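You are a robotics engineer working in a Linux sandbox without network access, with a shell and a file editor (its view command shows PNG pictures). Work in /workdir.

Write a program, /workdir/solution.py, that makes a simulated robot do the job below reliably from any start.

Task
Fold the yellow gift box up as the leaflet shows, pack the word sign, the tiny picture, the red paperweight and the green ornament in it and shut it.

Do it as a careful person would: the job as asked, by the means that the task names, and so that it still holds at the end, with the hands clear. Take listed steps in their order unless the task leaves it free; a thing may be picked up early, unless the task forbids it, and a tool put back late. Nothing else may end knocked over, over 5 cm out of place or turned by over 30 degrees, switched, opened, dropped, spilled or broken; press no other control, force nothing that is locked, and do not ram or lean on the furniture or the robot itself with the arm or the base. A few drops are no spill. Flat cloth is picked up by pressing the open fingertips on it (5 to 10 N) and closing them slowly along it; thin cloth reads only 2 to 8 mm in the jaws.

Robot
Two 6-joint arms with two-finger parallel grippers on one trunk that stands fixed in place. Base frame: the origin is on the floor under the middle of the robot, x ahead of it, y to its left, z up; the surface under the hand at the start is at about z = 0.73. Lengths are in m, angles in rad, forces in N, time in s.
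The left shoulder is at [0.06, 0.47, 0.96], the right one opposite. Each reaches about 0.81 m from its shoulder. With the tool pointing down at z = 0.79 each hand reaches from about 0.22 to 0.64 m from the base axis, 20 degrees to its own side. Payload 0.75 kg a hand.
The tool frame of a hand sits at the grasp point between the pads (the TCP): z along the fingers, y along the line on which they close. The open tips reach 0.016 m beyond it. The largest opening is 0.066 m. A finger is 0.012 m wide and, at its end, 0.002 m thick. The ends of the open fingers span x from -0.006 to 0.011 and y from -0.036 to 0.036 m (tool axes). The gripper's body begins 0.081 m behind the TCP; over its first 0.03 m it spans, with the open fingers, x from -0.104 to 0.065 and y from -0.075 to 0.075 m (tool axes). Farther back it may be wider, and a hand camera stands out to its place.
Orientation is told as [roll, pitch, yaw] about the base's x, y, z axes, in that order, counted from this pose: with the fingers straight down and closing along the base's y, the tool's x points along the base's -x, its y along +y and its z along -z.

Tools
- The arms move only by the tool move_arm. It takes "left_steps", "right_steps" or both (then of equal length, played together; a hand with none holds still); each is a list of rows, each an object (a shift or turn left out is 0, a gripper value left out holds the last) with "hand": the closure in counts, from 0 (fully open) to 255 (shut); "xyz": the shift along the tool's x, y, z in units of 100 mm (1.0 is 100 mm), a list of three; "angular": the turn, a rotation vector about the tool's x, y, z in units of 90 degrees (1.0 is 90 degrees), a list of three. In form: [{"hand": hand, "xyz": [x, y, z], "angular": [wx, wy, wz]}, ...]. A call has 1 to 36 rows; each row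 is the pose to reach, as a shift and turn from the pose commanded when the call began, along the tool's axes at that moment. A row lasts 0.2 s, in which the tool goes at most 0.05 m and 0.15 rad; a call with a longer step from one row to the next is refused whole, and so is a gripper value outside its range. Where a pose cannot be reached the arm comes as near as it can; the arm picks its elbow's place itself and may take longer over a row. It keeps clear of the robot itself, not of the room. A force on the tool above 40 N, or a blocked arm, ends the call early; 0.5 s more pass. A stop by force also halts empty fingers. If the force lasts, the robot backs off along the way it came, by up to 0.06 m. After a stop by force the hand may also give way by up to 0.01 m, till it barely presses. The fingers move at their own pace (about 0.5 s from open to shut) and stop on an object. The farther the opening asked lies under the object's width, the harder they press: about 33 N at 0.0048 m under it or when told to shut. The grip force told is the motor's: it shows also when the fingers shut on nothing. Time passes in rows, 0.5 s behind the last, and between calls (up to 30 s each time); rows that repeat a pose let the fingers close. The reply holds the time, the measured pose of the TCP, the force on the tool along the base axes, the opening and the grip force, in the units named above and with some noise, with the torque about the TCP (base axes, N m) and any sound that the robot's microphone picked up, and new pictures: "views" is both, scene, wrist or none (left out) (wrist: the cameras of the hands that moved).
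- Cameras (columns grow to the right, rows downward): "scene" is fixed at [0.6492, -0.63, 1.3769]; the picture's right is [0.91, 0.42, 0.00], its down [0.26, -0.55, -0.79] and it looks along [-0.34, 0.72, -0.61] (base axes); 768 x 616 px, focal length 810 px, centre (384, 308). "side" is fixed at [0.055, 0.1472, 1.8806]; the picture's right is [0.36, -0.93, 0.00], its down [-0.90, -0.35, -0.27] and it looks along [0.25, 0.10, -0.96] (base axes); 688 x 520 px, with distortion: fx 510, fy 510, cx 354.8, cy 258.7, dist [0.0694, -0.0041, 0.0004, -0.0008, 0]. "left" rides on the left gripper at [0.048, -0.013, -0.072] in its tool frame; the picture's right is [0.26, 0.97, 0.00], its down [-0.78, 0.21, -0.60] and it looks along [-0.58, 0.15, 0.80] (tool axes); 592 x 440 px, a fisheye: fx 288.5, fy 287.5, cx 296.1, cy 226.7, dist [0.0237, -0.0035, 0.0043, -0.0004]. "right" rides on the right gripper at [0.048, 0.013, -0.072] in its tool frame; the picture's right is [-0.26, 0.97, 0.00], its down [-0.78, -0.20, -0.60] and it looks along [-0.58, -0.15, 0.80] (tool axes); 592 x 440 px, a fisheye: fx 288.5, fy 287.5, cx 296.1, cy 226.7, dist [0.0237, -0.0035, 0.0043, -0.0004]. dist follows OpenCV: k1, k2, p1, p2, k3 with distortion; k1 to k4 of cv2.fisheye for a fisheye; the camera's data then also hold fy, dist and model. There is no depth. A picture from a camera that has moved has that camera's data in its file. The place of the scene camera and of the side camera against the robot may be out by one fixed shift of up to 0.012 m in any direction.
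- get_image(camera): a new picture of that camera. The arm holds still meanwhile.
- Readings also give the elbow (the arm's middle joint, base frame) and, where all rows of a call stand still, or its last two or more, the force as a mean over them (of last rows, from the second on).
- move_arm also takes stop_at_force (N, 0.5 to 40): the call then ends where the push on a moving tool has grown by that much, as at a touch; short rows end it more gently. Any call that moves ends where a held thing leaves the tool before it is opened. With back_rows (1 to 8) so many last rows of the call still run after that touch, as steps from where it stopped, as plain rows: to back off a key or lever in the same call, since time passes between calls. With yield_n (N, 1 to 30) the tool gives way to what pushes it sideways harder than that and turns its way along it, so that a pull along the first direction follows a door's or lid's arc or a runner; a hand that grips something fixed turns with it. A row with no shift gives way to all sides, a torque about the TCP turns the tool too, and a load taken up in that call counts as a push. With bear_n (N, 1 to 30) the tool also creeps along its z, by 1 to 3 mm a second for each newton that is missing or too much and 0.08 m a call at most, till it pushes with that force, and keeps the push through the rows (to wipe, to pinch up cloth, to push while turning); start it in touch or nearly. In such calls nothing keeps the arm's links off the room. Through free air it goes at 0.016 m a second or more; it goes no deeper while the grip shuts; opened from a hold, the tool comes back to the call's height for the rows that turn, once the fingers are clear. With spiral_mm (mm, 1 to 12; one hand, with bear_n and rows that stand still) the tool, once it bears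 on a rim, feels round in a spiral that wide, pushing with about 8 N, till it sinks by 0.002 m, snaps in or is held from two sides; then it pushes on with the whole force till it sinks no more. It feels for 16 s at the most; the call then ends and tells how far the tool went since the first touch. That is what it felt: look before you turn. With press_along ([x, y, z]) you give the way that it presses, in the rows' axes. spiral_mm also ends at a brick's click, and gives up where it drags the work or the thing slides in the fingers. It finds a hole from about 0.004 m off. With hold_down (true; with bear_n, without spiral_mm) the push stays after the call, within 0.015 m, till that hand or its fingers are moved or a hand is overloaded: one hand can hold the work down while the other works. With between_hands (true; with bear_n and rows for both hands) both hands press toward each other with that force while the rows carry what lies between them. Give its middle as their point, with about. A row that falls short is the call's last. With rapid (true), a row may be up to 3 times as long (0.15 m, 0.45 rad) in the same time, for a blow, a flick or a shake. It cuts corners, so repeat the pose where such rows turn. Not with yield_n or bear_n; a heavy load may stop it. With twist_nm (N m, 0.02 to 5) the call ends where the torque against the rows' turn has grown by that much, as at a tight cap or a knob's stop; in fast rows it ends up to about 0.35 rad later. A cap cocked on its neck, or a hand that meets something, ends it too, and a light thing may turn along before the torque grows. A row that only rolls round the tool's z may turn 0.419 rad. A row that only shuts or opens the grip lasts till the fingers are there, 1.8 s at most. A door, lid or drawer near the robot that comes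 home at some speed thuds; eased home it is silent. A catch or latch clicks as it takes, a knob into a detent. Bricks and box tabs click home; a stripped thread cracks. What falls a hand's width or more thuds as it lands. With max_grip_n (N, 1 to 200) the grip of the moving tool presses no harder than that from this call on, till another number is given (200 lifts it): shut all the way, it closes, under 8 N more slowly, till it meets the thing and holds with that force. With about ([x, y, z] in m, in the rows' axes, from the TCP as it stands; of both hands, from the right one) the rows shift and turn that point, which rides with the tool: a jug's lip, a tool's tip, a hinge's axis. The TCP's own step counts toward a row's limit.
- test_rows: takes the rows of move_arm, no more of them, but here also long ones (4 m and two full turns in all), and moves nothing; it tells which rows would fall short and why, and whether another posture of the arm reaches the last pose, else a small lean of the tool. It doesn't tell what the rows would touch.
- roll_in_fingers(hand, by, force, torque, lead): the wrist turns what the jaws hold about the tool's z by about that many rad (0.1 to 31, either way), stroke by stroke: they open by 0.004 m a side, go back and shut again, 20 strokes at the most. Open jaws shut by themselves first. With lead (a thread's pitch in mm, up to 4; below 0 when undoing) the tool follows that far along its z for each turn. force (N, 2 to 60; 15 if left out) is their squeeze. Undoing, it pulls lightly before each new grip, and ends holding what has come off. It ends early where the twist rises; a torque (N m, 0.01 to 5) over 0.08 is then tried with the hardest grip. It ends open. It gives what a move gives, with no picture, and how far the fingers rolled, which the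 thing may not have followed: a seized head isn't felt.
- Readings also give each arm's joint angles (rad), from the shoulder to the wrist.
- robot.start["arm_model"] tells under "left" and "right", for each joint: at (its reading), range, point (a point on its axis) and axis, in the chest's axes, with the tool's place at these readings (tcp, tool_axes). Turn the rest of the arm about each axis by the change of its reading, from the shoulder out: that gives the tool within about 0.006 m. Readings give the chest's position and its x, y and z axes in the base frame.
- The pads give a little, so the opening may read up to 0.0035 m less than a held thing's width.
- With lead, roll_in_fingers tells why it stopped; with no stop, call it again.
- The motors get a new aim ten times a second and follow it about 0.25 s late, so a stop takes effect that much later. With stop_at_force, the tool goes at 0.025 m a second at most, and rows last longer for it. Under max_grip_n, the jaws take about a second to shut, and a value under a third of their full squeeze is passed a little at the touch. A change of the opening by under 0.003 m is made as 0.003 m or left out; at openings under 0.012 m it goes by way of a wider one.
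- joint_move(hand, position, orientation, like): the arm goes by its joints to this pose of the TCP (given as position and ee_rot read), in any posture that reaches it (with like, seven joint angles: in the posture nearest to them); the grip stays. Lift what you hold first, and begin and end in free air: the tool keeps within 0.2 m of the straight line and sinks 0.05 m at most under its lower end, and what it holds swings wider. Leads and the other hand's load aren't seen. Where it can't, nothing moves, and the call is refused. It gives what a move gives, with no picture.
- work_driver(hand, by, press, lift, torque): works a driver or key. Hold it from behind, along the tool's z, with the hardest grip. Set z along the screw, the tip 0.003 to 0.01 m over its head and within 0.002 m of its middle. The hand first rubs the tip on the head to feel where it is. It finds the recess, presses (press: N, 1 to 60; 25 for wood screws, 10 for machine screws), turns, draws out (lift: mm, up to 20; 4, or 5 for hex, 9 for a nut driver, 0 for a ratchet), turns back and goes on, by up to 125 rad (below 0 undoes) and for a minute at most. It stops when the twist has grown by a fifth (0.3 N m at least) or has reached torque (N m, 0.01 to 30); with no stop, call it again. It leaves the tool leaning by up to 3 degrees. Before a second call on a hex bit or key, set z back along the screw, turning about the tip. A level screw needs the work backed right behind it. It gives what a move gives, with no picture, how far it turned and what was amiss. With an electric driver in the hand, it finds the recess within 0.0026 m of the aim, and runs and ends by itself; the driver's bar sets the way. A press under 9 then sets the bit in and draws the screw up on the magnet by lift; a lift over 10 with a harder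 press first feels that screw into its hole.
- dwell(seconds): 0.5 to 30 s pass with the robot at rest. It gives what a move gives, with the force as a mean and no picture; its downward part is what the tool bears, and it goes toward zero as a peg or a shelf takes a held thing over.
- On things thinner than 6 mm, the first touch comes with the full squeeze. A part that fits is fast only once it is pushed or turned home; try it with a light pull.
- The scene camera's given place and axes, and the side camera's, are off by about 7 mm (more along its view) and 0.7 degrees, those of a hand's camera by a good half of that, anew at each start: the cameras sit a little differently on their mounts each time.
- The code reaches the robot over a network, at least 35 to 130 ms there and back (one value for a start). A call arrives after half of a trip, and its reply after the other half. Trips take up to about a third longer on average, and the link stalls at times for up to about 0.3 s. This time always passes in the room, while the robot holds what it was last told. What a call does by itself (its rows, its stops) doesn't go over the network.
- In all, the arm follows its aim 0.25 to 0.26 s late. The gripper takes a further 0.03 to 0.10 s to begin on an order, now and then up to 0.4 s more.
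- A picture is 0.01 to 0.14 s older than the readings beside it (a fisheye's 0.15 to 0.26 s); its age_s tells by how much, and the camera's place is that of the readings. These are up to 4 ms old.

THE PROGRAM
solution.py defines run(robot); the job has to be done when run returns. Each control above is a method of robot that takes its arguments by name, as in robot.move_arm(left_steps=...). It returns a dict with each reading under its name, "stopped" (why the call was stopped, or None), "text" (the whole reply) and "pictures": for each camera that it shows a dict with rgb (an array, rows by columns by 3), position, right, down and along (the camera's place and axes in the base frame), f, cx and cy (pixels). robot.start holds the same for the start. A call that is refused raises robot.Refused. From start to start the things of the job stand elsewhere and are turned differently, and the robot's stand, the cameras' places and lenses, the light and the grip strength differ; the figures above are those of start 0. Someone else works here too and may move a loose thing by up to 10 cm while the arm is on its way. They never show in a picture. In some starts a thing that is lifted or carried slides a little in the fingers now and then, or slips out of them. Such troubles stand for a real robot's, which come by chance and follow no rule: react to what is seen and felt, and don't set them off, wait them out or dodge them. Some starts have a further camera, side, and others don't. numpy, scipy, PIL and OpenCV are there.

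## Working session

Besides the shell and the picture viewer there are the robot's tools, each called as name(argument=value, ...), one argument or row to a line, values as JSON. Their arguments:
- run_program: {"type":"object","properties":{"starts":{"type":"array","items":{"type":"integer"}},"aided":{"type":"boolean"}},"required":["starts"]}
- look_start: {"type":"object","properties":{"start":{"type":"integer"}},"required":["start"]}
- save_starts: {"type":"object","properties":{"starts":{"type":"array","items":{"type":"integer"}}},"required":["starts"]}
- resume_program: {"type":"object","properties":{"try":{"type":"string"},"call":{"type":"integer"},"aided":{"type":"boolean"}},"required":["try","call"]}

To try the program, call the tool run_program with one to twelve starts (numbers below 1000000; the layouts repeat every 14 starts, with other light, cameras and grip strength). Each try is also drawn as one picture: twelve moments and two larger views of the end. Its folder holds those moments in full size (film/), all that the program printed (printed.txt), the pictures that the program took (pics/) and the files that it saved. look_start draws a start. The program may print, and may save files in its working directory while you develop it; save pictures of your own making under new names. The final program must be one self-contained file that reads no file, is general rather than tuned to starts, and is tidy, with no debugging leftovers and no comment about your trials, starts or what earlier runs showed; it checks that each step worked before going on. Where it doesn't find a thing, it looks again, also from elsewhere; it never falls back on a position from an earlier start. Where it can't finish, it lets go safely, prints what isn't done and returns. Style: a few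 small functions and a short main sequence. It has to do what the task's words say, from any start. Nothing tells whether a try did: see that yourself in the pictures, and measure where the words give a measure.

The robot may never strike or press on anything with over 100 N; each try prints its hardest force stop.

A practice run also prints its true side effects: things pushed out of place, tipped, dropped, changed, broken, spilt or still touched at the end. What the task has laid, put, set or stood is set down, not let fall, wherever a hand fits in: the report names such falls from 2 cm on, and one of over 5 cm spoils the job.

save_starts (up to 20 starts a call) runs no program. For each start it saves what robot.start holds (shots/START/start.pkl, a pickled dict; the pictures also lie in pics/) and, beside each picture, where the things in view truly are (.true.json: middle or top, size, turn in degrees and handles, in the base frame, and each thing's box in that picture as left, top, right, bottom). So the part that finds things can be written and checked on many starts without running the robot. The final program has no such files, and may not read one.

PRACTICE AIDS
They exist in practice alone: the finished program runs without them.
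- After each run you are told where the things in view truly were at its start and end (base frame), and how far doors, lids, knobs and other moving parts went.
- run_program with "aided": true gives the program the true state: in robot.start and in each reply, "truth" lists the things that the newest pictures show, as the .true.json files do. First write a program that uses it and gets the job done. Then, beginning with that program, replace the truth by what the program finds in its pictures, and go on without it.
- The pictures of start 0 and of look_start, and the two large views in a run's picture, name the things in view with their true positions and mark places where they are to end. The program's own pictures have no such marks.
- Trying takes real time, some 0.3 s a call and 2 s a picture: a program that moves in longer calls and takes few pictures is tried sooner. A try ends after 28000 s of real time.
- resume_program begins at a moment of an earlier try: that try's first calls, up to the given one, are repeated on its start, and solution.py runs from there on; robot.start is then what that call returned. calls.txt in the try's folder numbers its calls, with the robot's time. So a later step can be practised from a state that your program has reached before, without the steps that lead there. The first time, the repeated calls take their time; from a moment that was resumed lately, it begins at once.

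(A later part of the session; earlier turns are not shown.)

```bash
cd /workdir && cat rig.py
```

```text
import re, numpy as np, cv2
from scipy.spatial.transform import Rotation
from scipy.optimize import least_squares
from scipy.ndimage import map_coordinates, gaussian_filter
from numpy.linalg import inv, norm
np.set_printoptions(precision=3,suppress=True,linewidth=200)
TABLE = 0.73
DOWN = np.diag([-1.0, 1, -1])
SIDE = {'left': -1, 'right': 1}
TIP = np.array([0, 0, 16.0])
STIFFNESS = np.array([70, 280, 330, 32, 130, 30.0])
SAG = np.array([[0, 22, -13, 0, 8, 0], [0, -60, 35, 0, -20, 0]]) / 1000
DEADBAND = np.array([[1.4, 3.5, 7.5, 3.7, 3.2, 1.5], [0, 23, 0, 0, 0, 0]]) / 1000
LIMIT = np.array([[-3.1, 3.1], [-1.8, 1.25], [-0.15, 3.1], [-3.1, 3.1], [-1.85, 2.2], [-3.1, 3.1]])
class Trouble(Exception):
    pass
def sin(a): return np.sin(np.radians(a))
def cos(a): return np.cos(np.radians(a))
def turn(axis, angle): return Rotation.from_rotvec(np.asarray(axis, float) * angle).as_matrix()
def rx(a): c,s=np.cos(a),np.sin(a); return np.array([[1,0,0],[0,c,-s],[0,s,c]])
def ry(a): c,s=np.cos(a),np.sin(a); return np.array([[c,0,s],[0,1,0],[-s,0,c]])
def rz(a): c,s=np.cos(a),np.sin(a); return np.array([[c,-s,0],[s,c,0],[0,0,1]])
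def pose(p, R=np.eye(3)):
    T = np.eye(4); T[:3, :3] = R; T[:3, 3] = p; return T
def twist(x): return pose(x[:3], turn(x[3:], 1))
def unit(v): return np.asarray(v, float) / norm(v)
def wrap(a): return (a + np.pi) % (2 * np.pi) - np.pi
def rotvec(R): return Rotation.from_matrix(R).as_rotvec()
def apply(T, P): return np.asarray(P) @ T[:3, :3].T + T[:3, 3]
def aim(z, back):
    """Tool axes with the fingers along z and the big camera block towards back."""
    z = unit(z); x = -unit(np.asarray(back) - np.dot(back, z) * z)
    return np.array([x, np.cross(z, x), z]).T
def blend(A, B, t):
    return pose(A[:3, 3] * (1 - t) + B[:3, 3] * t, A[:3, :3] @ turn(rotvec(A[:3, :3].T @ B[:3, :3]), t))
def gap(A, B): return norm(A[:3, 3] - B[:3, 3]), norm(rotvec(A[:3, :3].T @ B[:3, :3]))
def shoulder(name): return np.array([0.06, -0.47 * SIDE[name], 0.96])
def chain(name, q):
    s=SIDE[name]; p=shoulder(name); R=rz(s*q[0]); P=[p,p]; A=[s*R[:,2],R[:,1]]
    R=R@ry(q[1]); p=p+R@[0.06,0,0.3]; P.append(p); A.append(R[:,1])
    R=R@ry(q[2]); p=p+R@[0,0,0.3]; P.append(p); A.append(s*R[:,2])
    R=R@rz(s*q[3]); P.append(p); A.append(R[:,1])
    R=R@ry(q[4]); P.append(p); A.append(s*R[:,2])
    return pose(p+R@[0,0,0.2],R@rz(s*q[5])),np.array(P),np.array(A)
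def fk(name, q): return chain(name, q)[0]
def ik(name, T, near=None):
    s=SIDE[name]; w=T[:3,3]-0.2*T[:3,2]-shoulder(name); a=np.arctan2(w[1],w[0]); r=np.hypot(*w[:2]); d=norm(w)
    L=np.hypot(.06,.3); o=np.arctan2(.06,.3)
    if d>L+.299: raise Trouble('out of reach of the %s arm: %s'%(name,T[:3,3]))
    q2=np.arctan2(r,w[2])-np.arccos((L*L+d*d-.09)/(2*L*d))-o
    q4=np.pi-np.arccos((L*L+.09-d*d)/(2*L*.3))+o
    M=(rz(a)@ry(q2+q4)).T@T[:3,:3]
    b=np.arccos(np.clip(M[2,2],-1,1)); u=np.arctan2(M[1,2],M[0,2]); v=np.arctan2(M[2,1],-M[2,0])
    c=[np.array([s*a,q2,q4,s*u,b,s*v]),np.array([s*a,q2,q4,s*wrap(u+np.pi),-b,s*wrap(v+np.pi)])]
    return c[0] if near is None else min(c,key=lambda q:np.abs(wrap(q-near)).sum())
def read_pose(reply, name):
    return pose(reply[name+'_position'],Rotation.from_euler('xyz',reply[name+'_ee_rot']).as_matrix()@DOWN)
def counts(opening): return int(round(255 * (1 - opening / 66)))
class Arm:
    def __init__(self, name, reply):
        self.name = name
        self.offset = np.zeros(6); self.mount = np.zeros(6)
        self.command = read_pose(reply, name)
        self.bias = np.zeros(6); self.way = np.zeros(6); self.load = np.zeros(6); self.grip = 0; self.unsure = False
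        self.read(reply); self.goal = self.q; self.sag = np.zeros(6)
    def read(self, reply):
        rough = np.array(reply[self.name + '_joint angles'])[[0, 1, 3, 4, 5, 6]]
        try: self.q = ik(self.name, read_pose(reply, self.name), rough)
        except Trouble: self.q = rough
        if np.abs(self.q - rough).max() > 0.01: self.q = rough
        self.force = np.array(reply[self.name + '_wrist_force']); self.opening = reply[self.name + '_opening'] * 1000
    @property
    def pose(self): return fk(self.name, self.q + self.offset)
    def orders(self, poses, forces=None, point=TIP):
        """Joint orders that bring the true tool through the poses while it exerts the forces."""
        q = self.q if forces is None else self.goal; start = self.load; out = []
        for i, T in enumerate(poses):
            before = q
            q = ik(self.name, T, q + self.offset) - self.offset
            _, P, A = chain(self.name, q)
            if forces is None: self.load = start * max(0, 1 - (i + 1) / min(3, len(poses)))
            else: self.load = np.cross(A, apply(T, np.asarray(point) / 1000) - P) @ forces[i] / STIFFNESS
            self.way = np.clip(self.way + (q - before) / 0.0012, -1, 1)
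            reach = np.array([1, np.hypot(*(P[4] - P[0])[:2])]); self.sag = reach @ SAG + self.bias
            out.append(q + self.load + self.sag + self.way * (reach @ DEADBAND))
        self.goal = q
        return out
def between(A, poses, step):
    """The poses with points added, at most step (mm) apart."""
    out = []
    for B in poses:
        d, a = gap(A, B); n = max(1, int(np.ceil(max(d * 1000 / step, a / min(0.1, step * 0.008)) - 1e-6)))
        out += [blend(A, B, (i + 1) / n) for i in range(n)]; A = B
    return out
class Rig:
    def __init__(self, robot):
        self.robot = robot; self.reply = robot.start
        self.left, self.right = self.arms = [Arm(name, robot.start) for name in SIDE]
    def take(self, reply):
        self.reply = reply
        for arm in self.arms:
            arm.read(reply)
            if reply['stopped'] and 'measured one' in reply['stopped']:
                arm.command = read_pose(reply, arm.name); arm.load = np.zeros(6)
        return reply
    def play(self, orders, grips=None, **options):
        """Sends joint orders, {arm: [q, ...]}, as rows. False if the move was stopped."""
        last = {arm: arm.command for arm in orders}; rows = []; hands = []
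        for i in range(max(map(len, orders.values()))):
            new = {arm: fk(arm.name, Q[min(i, len(Q) - 1)]) for arm, Q in orders.items()}
            n = int(max(max(np.divide(gap(last[arm], new[arm]), (0.048, 0.145))) for arm in orders)) + 1
            rows += [{arm: blend(last[arm], new[arm], (k + 1) / n) for arm in orders} for k in range(n)]; last = new
            hands += [grips and grips[min(i, len(grips) - 1)]] * n
        while rows:
            steps = {}; done = min(36, len(rows))
            for arm in orders:
                shifts = [inv(arm.command) @ row[arm] for row in rows[:done]]
                steps[arm.name + '_steps'] = [dict(hand=arm.grip if hand is None or arm is not next(iter(orders)) else hand, xyz=(S[:3, 3] * 10).tolist(), angular=(rotvec(S[:3, :3]) / (np.pi / 2)).tolist()) for S, hand in zip(shifts, hands)]
            reply = self.robot.move_arm(**steps, **options)
            for arm in orders: arm.command = rows[done - 1][arm]
            if self.take(reply)['stopped']:
                if 'left the tool' not in reply['stopped']: raise Trouble('the arm was stopped by force')
                done = int(re.search(r'row (\d+)', reply['stopped']).group(1)) - 1; self.lost = True
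                rows[done:done] = [{arm: blend(arm.command, rows[done][arm], t) for arm in orders} for t in (0.33, 0.67)]; hands[done:done] = hands[done:done + 1] * 2
            if 'out of reach' in reply['text']:
                for arm in orders: arm.command = fk(arm.name, arm.q + arm.sag); arm.load = np.zeros(6); arm.unsure = True
                raise Trouble('the arm fell short')
            rows, hands = rows[done:], hands[done:]
    def go(self, arm, *poses, step=15, grip=None, rest=1, free=True, **options):
        path = between(arm.pose, poses, step)
        if step > 6:
            A, B = ([arm.pose] + path)[-2:]; path[-1:] = [blend(A, B, t) for t in (0.6, 0.9, 1)]
        if grip is not None: arm.grip = grip
        start = arm.q; Q = arm.orders(path)
        self.play({arm: Q + Q[-1:] * rest}, **options)
        miss = arm.goal - arm.q
        if free and rest and np.abs(miss).max() < 0.03: arm.bias = arm.bias + miss * np.where(np.abs(arm.q - start) > 0.004, 0.45, 0.15)
    def fly(self, arm, T, **options):
        if arm.unsure:
            C = arm.command; arm.unsure = False
            self.take(self.robot.joint_move(hand=arm.name, position=C[:3, 3].tolist(), orientation=Rotation.from_matrix(C[:3, :3] @ DOWN).as_euler('xyz').tolist(), like=np.insert(arm.q, 2, 0).tolist()))
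        a, b = arm.q + arm.offset, ik(arm.name, T)
        n = int(max(np.abs(b - a).max() / 0.09, gap(arm.pose, T)[0] / 0.035)) + 1
        return self.go(arm, *[fk(arm.name, a + (b - a) * (i + 1) / n) for i in range(n)], step=45, **options)
    def push(self, arm, force, point=TIP):
        """Builds up a force where the tool stands."""
        Q = arm.orders([arm.pose] * 3, [np.asarray(force) * t for t in (0.34, 0.67, 1)], point)
        return self.play({arm: Q + Q[-1:]})
    def wait(self, seconds): self.take(self.robot.dwell(seconds=seconds))
    def picture(self, camera): return self.robot.get_image(camera=camera)['pictures'][camera]
class Frame:
    """A frame on the table; points in it are in mm."""
    def __init__(self, x, y, yaw): self.x, self.y, self.yaw = x, y, yaw; self.T = pose([x, y, TABLE], rz(yaw))
    def point(self, p): return apply(self.T, np.asarray(p) / 1000)
    def way(self, v): return self.T[:3, :3] @ v
    def tool(self, p, R, point=TIP): return self.T @ pose((np.asarray(p) - R @ point) / 1000, R)
    def place(self, arm, point=TIP): return apply(inv(self.T) @ arm.pose, np.asarray(point) / 1000) * 1000
def block(x, y, z, step=12):
    axes = [np.linspace(a, b, int((b - a) / step) + 2) for a, b in (x, y, z)]
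    P = np.stack(np.meshgrid(*axes), -1).reshape(-1, 3)
    return P[((P == P.min(0)) | (P == P.max(0))).any(1)]
PALM = np.vstack([block((-22, 18), (-77, 77), (-100, -75)), block((-40, 22), (-32, 32), (-230, -100), 16),
                  block((-120, -40), (-23, 23), (-140, -96), 16), block((18, 65), (-22, 22), (-95, -70), 16)])
FINGER = np.array([(x * (6 + 21 * t), y, 16 - 64 * u) for u in np.arange(0, 1.45, 0.12) for t in [min(u, 1)] for x in (-1, 0, 1) for y in (4 * t, 2 + 26 * t)])
RING = np.array([(cos(a), sin(a)) for a in range(0, 360, 45)]) * 0.03
def hull(arm, q, opening=0):
    """Points on the hand and forearm at the true joint angles q."""
    T, P, A = chain(arm.name, q); finger = FINGER + (0, opening / 2, 0)
    forearm = np.linspace(P[2], P[3], 14)[:, None] + RING @ [A[2], np.cross(A[2], A[3])]
    return np.vstack([apply(T, np.vstack([finger, finger * (1, -1, 1), PALM]) / 1000), forearm.reshape(-1, 3)])
def sweep(arm, poses, opening=0):
    """The points that the arm covers at the poses, and the room (mm) left to its limits, the table and the robot's shelf."""
    try: Q = np.array([ik(arm.name, T) for T in poses])
    except Trouble: return None, -np.inf
    points = np.array([hull(arm, q, opening) for q in Q]); body = points[:, 2 * len(FINGER):].reshape(-1, 3)
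    joints = min((Q - LIMIT[:, 0]).min(), (LIMIT[:, 1] - Q).min(), Q[:, 4].min() - 0.03, Q[:, 2].min() - 0.45, 1.5 - np.abs(np.diff(Q, axis=0)).max(initial=0))
    points = points.reshape(-1, 3); shelf = np.maximum(points[:, 0] - 0.175, points[:, 2] - 0.85).min()
    return points, min(joints * 150, shelf * 1000, (body[:, 2].min() - TABLE) * 1000)
```

```bash
cd /workdir && cat see.py track.py
```

```text
from rig import *
from scipy.spatial import cKDTree
X,Y,Z=np.eye(3)
CARD = 3.0
def mirrored(half): return half + [(-x, y) for x, y in half[::-1]]
def make_panels():
    """name: (parent, a point of the crease, the way the panel extends, outline), flat, in mm."""
    panels = {
        'base': (None, None, None, mirrored([(85.5, -70.6), (85.5, 70.6)])),
        'front': ('base', (0, -70.6), -Y, mirrored([(85.5, -70.6), (85.5, -109.5)])),
        'top': ('front', (0, -109.5), -Y, mirrored([(82.5, -109.5), (82.3, -116.4)])),
        'inner': ('top', (0, -116.4), -Y, mirrored([(82.3, -116.4), (81.3, -154.9), (65.5, -154.9), (63, -157.4), (31.5, -157.4), (29, -154.9)])),
        'back': ('base', (0, 70.6), Y, mirrored([(85.5, 70.6), (85.5, 109.7)])),
        'lid': ('back', (0, 109.7), Y, mirrored([(81.2, 109.7), (81.2, 241)])),
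        'tuck': ('lid', (0, 241), Y, mirrored([(76.2, 241), (65.3, 273)]))}
    for s in (-1, 1):
        for name, parent, point, way, outline in (
                ('side', 'base', (85.5, 0), X, [(85.5, -67.2), (125, -67.2), (125, 67.2), (85.5, 67.2)]),
                ('front ear', ('side', s), (0, -67.2), -Y, [(88.5, -67.2), (88.5, -117.9), (113.6, -117.9), (123, -97), (123, -67.2)]),
                ('back ear', ('side', s), (0, 67.2), Y, [(88.5, 67.2), (88.5, 114.4), (113.2, 114.4), (123, 94), (123, 67.2)]),
                ('wing', 'lid', (81.2, 0), X, [(81.2, 115), (90.8, 118.5), (100.1, 128.2), (107.1, 139.4), (112.5, 151.5), (112.5, 223.4), (81.2, 235.7)])):
            panels[name, s] = (parent, (s * point[0], point[1]), way * (s, 1, 1), [(s * x, y) for x, y in outline])
    return panels
PANELS = make_panels()
def rim(outline, step=4.0):
    """Points along an outline on both faces of the card, and the outline's direction there."""
    A = np.array(outline, float); points = []; ways = []
    for a, b in zip(A, np.roll(A, -1, 0)):
        n = int(np.ceil(norm(b - a) / step)); points += [a + (b - a) * (i + 0.5) / n for i in range(n)]; ways += [unit(b - a)] * n
    n = len(points)
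    return np.c_[np.tile(points, (2, 1)), np.repeat([0, CARD], n)], np.c_[np.tile(ways, (2, 1)), np.zeros(2 * n)]
RIMS = {name: rim(panel[3]) for name, panel in PANELS.items()}
def folded(angles):
    """Where each panel is (mm, box frame) at these crease angles (degrees)."""
    places = {'base': np.eye(4)}
    for name, (parent, point, way, _) in PANELS.items():
        if parent:
            R = turn(np.cross(way, Z), np.radians(angles.get(name, 0))); p = np.array([*point, CARD / 2])
            places[name] = places[parent] @ pose(p - R @ p, R)
    return places
def camera_pose(pic):
    u, _, v = np.linalg.svd(np.array([pic['right'], pic['down'], pic['along']]).T)
    return pose(pic['position'], u @ v)
def project(pic, C, P):
    x, y, z = np.moveaxis(apply(inv(C), P), -1, 0); k = pic.get('dist')
    if pic.get('model') == 'fisheye':
        r = np.hypot(x, y) + 1e-12; t = np.minimum(np.arctan2(r, z), 1.75); g = t * np.polyval([*k[::-1], 1], t * t) / r
        u, v = x * g, y * g
    else:
        u, v = x / np.maximum(z, 1e-3), y / np.maximum(z, 1e-3)
        if k is not None:
            r = np.minimum(u * u + v * v, 2); g = np.polyval([k[4], k[1], k[0], 1], r)
            u, v = u * g + 2 * k[2] * u * v + k[3] * (r + 2 * u * u), v * g + k[2] * (r + 2 * v * v) + 2 * k[3] * u * v
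    return np.stack([pic['cx'] + pic['f'] * u, pic['cy'] + pic.get('fy', pic['f']) * v], -1)
def sample(image, uv, outside=0.0):
    return map_coordinates(image, [uv[..., 1], uv[..., 0]], order=1, cval=outside)
class View:
    """A picture with its yellow card marked: kind is 1 on card, -1 off it and 0 where it is too dark to tell."""
    def __init__(self, pic, arm=None, reply=None):
        self.pic, self.arm, self.nominal = pic, arm, camera_pose(pic)
        if arm: self.q, self.held = arm.q.copy(), inv(read_pose(reply, arm.name)) @ self.nominal
        r, g, b = (gaussian_filter(pic['rgb'][..., i].astype(np.float32), 0.7) + 8 for i in range(3))
        yellow = np.log(g / b); warm = np.log(r / g); lit = g > 62; tint = yellow - warm
        bright = tint[g > 0.75 * np.percentile(g, 90)]
        wood = np.median(np.r_[0.1, bright[(bright > 0) & (bright < 0.27)]]); top = np.median(np.r_[0.6, bright[bright > wood + 0.12]])
        card = (tint > wood + np.clip(0.45 * (top - wood), 0.07, 0.22)) & (warm > -0.1)
        self.kind = np.where(card, 1.0, -1.0) * lit
        gy, gx = np.gradient(yellow); size = np.hypot(gx, gy)
        v, u = np.nonzero((size > 0.02) & lit); n = -np.c_[gx[v, u], gy[v, u]] / size[v, u, None]; p = np.c_[u, v]
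        a, c, m = sample(size, p - n), sample(size, p + n), size[v, u]
        keep = (m >= a) & (m > c) & (sample(self.kind, p - 3 * n) > 0.9) & (sample(self.kind, p + 3 * n) < -0.9) & (sample(self.kind, p + 5 * n) < -0.9)
        p = p + n * (0.5 * (a - c) / np.minimum(a - 2 * m + c, -1e-6))[:, None]
        self.edge, self.normal = p[keep][::3], n[keep][::3]
    def camera(self, offset=None, mount=None):
        if not self.arm: return self.nominal
        if offset is None: offset, mount = self.arm.offset, self.arm.mount
        return fk(self.arm.name, self.q + offset) @ twist(mount) @ self.held
class Box(Frame):
    def __init__(self, x, y, yaw, angles=()):
        super().__init__(x, y, yaw); self.angles = dict(angles)
    def rims(self, shift=0.0):
        places = folded(self.angles)
        return [self.point(apply(places[name], P + shift * ways)) for name, (P, ways) in RIMS.items()]
    def mask(self, view, C):
        mask = np.zeros(view.kind.shape, np.uint8)
        for P in self.rims():
            low, high = np.split(np.clip(project(view.pic, C, P) * 8, -3e4, 3e4).round().astype(np.int32), 2)
            for face in (low, high, *np.stack([low, high, np.roll(high, 1, 0), np.roll(low, 1, 0)], 1)):
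                cv2.fillPoly(mask, [face], 1, shift=3)
        return mask.astype(np.float32)
    def silhouette(self, view, C):
        """Which rim points are on the box's outline in the view, where, and their outward normals."""
        uv = project(view.pic, C, np.vstack(self.rims())); t = project(view.pic, C, np.vstack(self.rims(0.5))) - uv
        n = np.c_[t[:, 1], -t[:, 0]] / (norm(t, axis=1)[:, None] + 1e-9); mask = self.mask(view, C)
        a, b = sample(mask, uv + 2 * n, 1), sample(mask, uv - 2 * n, 1)
        index = np.nonzero(np.minimum(a, b) < 0.3)[0]; index = index[np.abs(a - b)[index] > 0.5]
        return index, uv[index], (n * np.sign(b - a)[:, None])[index]
def fit(box, views, creases=(), arms=(), slack=(0.01, 0.05), radii=(24, 12, 6, 3, 2)):
    """Fits the box's place, these creases and these arms' errors to the card's edges. Gives the box and the share of edges explained."""
    sigma = np.r_[slack[0], slack[0], slack[1], [15] * len(creases), ([0.01, 0.02, 0.02, 0.04, 0.04, 0.04] + [0.004] * 3 + [0.007] * 3) * len(arms)]
    mean = np.r_[box.x, box.y, box.yaw, [box.angles.get(c, 0) for c in creases], np.zeros(12 * len(arms))]
    x = np.r_[np.zeros(3 + len(creases)), np.ravel([(a.offset, a.mount) for a in arms])] / sigma
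    def unpack(x):
        p = mean + x * sigma; errors = dict(zip(arms, p[3 + len(creases):].reshape(-1, 2, 6)))
        return Box(*p[:3], {**box.angles, **dict(zip(creases, p[3:]))}), errors, [v.camera(*errors.get(v.arm, ())) for v in views]
    for radius in radii:
        now, _, cameras = unpack(x); pairs = []
        for view, C in zip(views, cameras):
            index, uv, n = now.silhouette(view, C); reach = 2.5 * radius + 8
            if len(index) and len(view.edge):
                d, k = cKDTree(np.c_[uv, n * reach]).query(np.c_[view.edge, view.normal * reach]); ok = d < reach
                pairs.append((index[k[ok]], view.edge[ok], n[k[ok]]))
            else: pairs.append((index[:0], uv[:0], n[:0]))
        def misses(x):
            now, _, cameras = unpack(x); P = np.vstack(now.rims())
            return np.concatenate([((project(v.pic, C, P[i]) - e) * n).sum(1) for v, C, (i, e, n) in zip(views, cameras, pairs)])
        for _ in range(3):
            r = misses(x); J = np.array([misses(x + 1e-3 * d) - r for d in np.eye(len(x))]).T / 1e-3
            w = 1 / (1 + (2 * r / radius) ** 2) / (1.5 * radius) ** 2
            x = x - np.linalg.solve(J.T @ (J * w[:, None]) + np.eye(len(x)), J.T @ (w * r) + x)
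    found, errors, _ = unpack(x)
    for arm in arms: arm.offset, arm.mount = errors[arm]
    found.edges = int((np.abs(misses(x)) < 1.5).sum()); found.share = found.edges / max(1, len(misses(x))); found.rms=np.median(np.abs(misses(x)))
    return found
def find_blank(views, near=None):
    """The place of the flat blank that best covers the card seen on the table."""
    cell = 0.005; x, y = np.meshgrid(np.arange(-0.1, 0.95, cell), np.arange(-0.6, 0.75, cell), indexing='ij')
    ground = np.stack([x, y, np.full_like(x, TABLE)], -1)
    seen = sum(sample(v.kind, project(v.pic, v.camera(), ground)) for v in views).astype(np.float32)
    best = (-np.inf,)
    for yaw in np.radians(np.arange(-180, 180, 3)) if near is None else near.yaw + np.radians(np.arange(-15, 16, 1.5)):
        shape = np.zeros((131, 131), np.uint8)
        for panel in PANELS.values():
            cv2.fillPoly(shape, [((np.array(panel[3]) @ rz(yaw)[:2, :2].T / 1000 / cell + 65)[:, ::-1] * 8).round().astype(np.int32)], 1, shift=3)
        score = cv2.filter2D(seen, -1, shape.astype(np.float32), borderType=cv2.BORDER_CONSTANT); i = np.unravel_index(score.argmax(), score.shape)
        best = max(best, (score[i] / shape.sum(), x[i], y[i], yaw))
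    return Box(*best[1:]), best[0]
from see import *
def make_edges(step=4.0):
    """Points along all edges of the flat card, on both faces: panel, place, direction, way into the panel, crease."""
    rows = []
    for name, (parent, _, _, outline) in PANELS.items():
        A = np.array(outline, float); spin = np.sign(cv2.contourArea(A.astype(np.float32), True))
        for a, b in zip(A, np.roll(A, -1, 0)):
            n = int(np.ceil(norm(b - a) / step)); t = np.r_[unit(b - a), 0]
            for p in np.linspace(a, b, 2 * n + 1)[1::2]:
                joins = [k for k, v in PANELS.items() if k != name and cv2.pointPolygonTest(np.float32(v[3]), tuple(p), True) > -0.2]
                crease = joins and (name if joins[0] == parent else joins[0])
                rows += [(NAMES.index(name), (*p, z), t, spin * np.cross(Z, t), NAMES.index(crease) if joins else -1) for z in (0, CARD)]
    return [np.array(column) for column in zip(*rows)]
NAMES = list(PANELS)
OWNER, FLAT, ALONG, INWARD, CREASE = make_edges()
def panel_mask(outline):
    return cv2.fillPoly(np.zeros((600, 600), np.uint8), [((np.array(outline) + 300) * 8).round().astype(np.int32)], 1, shift=3)
SHAPES = [cv2.erode(panel_mask(p[3]), np.ones((2, 2), np.uint8)) for p in PANELS.values()]
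def edge_points(box, shift=0.0):
    places = np.array(list(folded(box.angles).values()))[OWNER]; bend = np.r_[[box.angles.get(n, 0) for n in NAMES], 0][CREASE]
    P = FLAT + shift * ALONG + INWARD * (FLAT[:, 2] / 2 * np.tan(np.radians(np.clip(bend, 0, 120)) / 2))[:, None]
    return box.point(np.einsum('nij,nj->ni', places[:, :3, :3], P) + places[:, :3, 3]), (CREASE < 0) | (bend > 25)
def in_sight(box, eye, P):
    seen = np.ones(len(P), bool); P = apply(inv(box.T), P) * 1000; eye = apply(inv(box.T), eye) * 1000
    for M, shape in zip(folded(box.angles).values(), SHAPES):
        e, Q = apply(inv(M), eye), apply(inv(M), P); t = (CARD / 2 - Q[:, 2]) / (e[2] - Q[:, 2] + 1e-9)
        u, v = np.clip(Q[:, :2] + t[:, None] * (e[:2] - Q[:, :2]) + 300.5, 0, 599).astype(int).T
        seen &= ~((t > 0) & (t < 1) & (shape[v, u] > 0))
    return seen
def prepare(view, arms=()):
    C = view.camera(); hidden = np.zeros(view.kind.shape, np.uint8)
    for arm in arms:
        P = hull(arm, arm.q + arm.offset, arm.opening); n = len(FINGER)
        for part in [P[:n], P[n:2 * n]] + ([] if arm is view.arm else [P[2 * n:2 * n + len(PALM)], P[2 * n + len(PALM):]]):
            part = part[apply(inv(C), part)[:, 2] > 0.005]
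            if len(part): cv2.fillConvexPoly(hidden, cv2.convexHull(np.clip(project(view.pic, C, part), -3e3, 3e3).astype(np.int32)), 1)
    view.open = 1.0 - cv2.dilate(hidden, np.ones((13, 13), np.uint8))
    L = np.log(gaussian_filter(view.pic['rgb'].astype(np.float32), (0.8, 0.8, 0)) + 20)
    gate = cv2.dilate((view.kind > 0).astype(np.uint8), np.ones((11, 11), np.uint8)) * view.open
    view.slopes = [np.array(np.gradient(F)[::-1]) * gate for F in (L[..., 1] / 0.025, (L[..., 1] - L[..., 2]) / 0.02)]
def evidence(view, uv, n, reach):
    """How much each place along the normals looks like an edge, from 0 to 1."""
    p = uv[:, None] + np.arange(-reach, reach + 1)[:, None] * n[:, None]
    size = np.sqrt(sum((sample(gx, p) * n[:, :1] + sample(gy, p) * n[:, 1:]) ** 2 for gx, gy in view.slopes))
    return (size / np.hypot(1, maximum_filter1d(size, 7))) ** 2
from scipy.ndimage import maximum_filter1d, gaussian_filter1d
def visible(box, view):
    C = view.camera(); P, real = edge_points(box); uv = project(view.pic, C, P); t = project(view.pic, C, edge_points(box, 1.0)[0]) - uv
    index = np.nonzero(real & in_sight(box, C[:3, 3], P) & (sample(view.open, uv) > 0.5) & (norm(t, axis=1) > 0.15))[0]
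    return index, uv[index], (np.c_[t[:, 1], -t[:, 0]] / (norm(t, axis=1)[:, None] + 1e-9))[index]
def track(box, views, creases=(), slack=(0.012, 0.05, 12), rounds=(1, 0.5, 0.15)):
    """The box's place and these crease angles that put its edges best on those in the views."""
    sigma = np.r_[slack[0], slack[0], slack[1], [slack[2]] * len(creases)]; random = np.random.default_rng(0)
    mean = np.r_[box.x, box.y, box.yaw, [box.angles.get(c, 0) for c in creases]]; x = np.zeros(len(sigma))
    def made(x): p = mean + x * sigma; return Box(*p[:3], {**box.angles, **dict(zip(creases, p[3:]))})
    for spread in rounds:
        moved = [edge_points(made(x + 0.02 * d))[0] for d in np.eye(len(x))]; J = []; E = []; reach = int(8 + 50 * spread)
        for view in views:
            index, uv, n = visible(made(x), view); E.append(evidence(view, uv, n, reach))
            J.append(np.array([((project(view.pic, view.camera(), P[index]) - uv) * n).sum(1) / 0.02 for P in moved]))
        J, E = np.hstack(J), np.vstack(E); centre, cover = np.zeros(len(x)), np.eye(len(x)) * spread ** 2
        for blur in np.geomspace(max(5 * spread, 1), 0.7, 7):
            steps = random.multivariate_normal(centre, cover, 600); F = np.pad(gaussian_filter1d(E, blur), ((0, 0), (1, 1)))
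            score = F[np.arange(len(F)), np.clip(steps @ J + reach + 1.5, 0, 2 * reach + 2).astype(int)].sum(1) - 2 / blur * ((x + steps) ** 2).sum(1)
            best = steps[np.argsort(-score)[:40]]; centre, cover = best.mean(0), np.cov(best.T) * 1.3 + 1e-6 * np.eye(len(x))
        x = x + centre
    found = made(x); E = np.concatenate([evidence(v, *visible(found, v)[1:], 4)[:, 3:6].max(1) for v in views]); found.share, found.edges = E.mean(), len(E)
    return found
```

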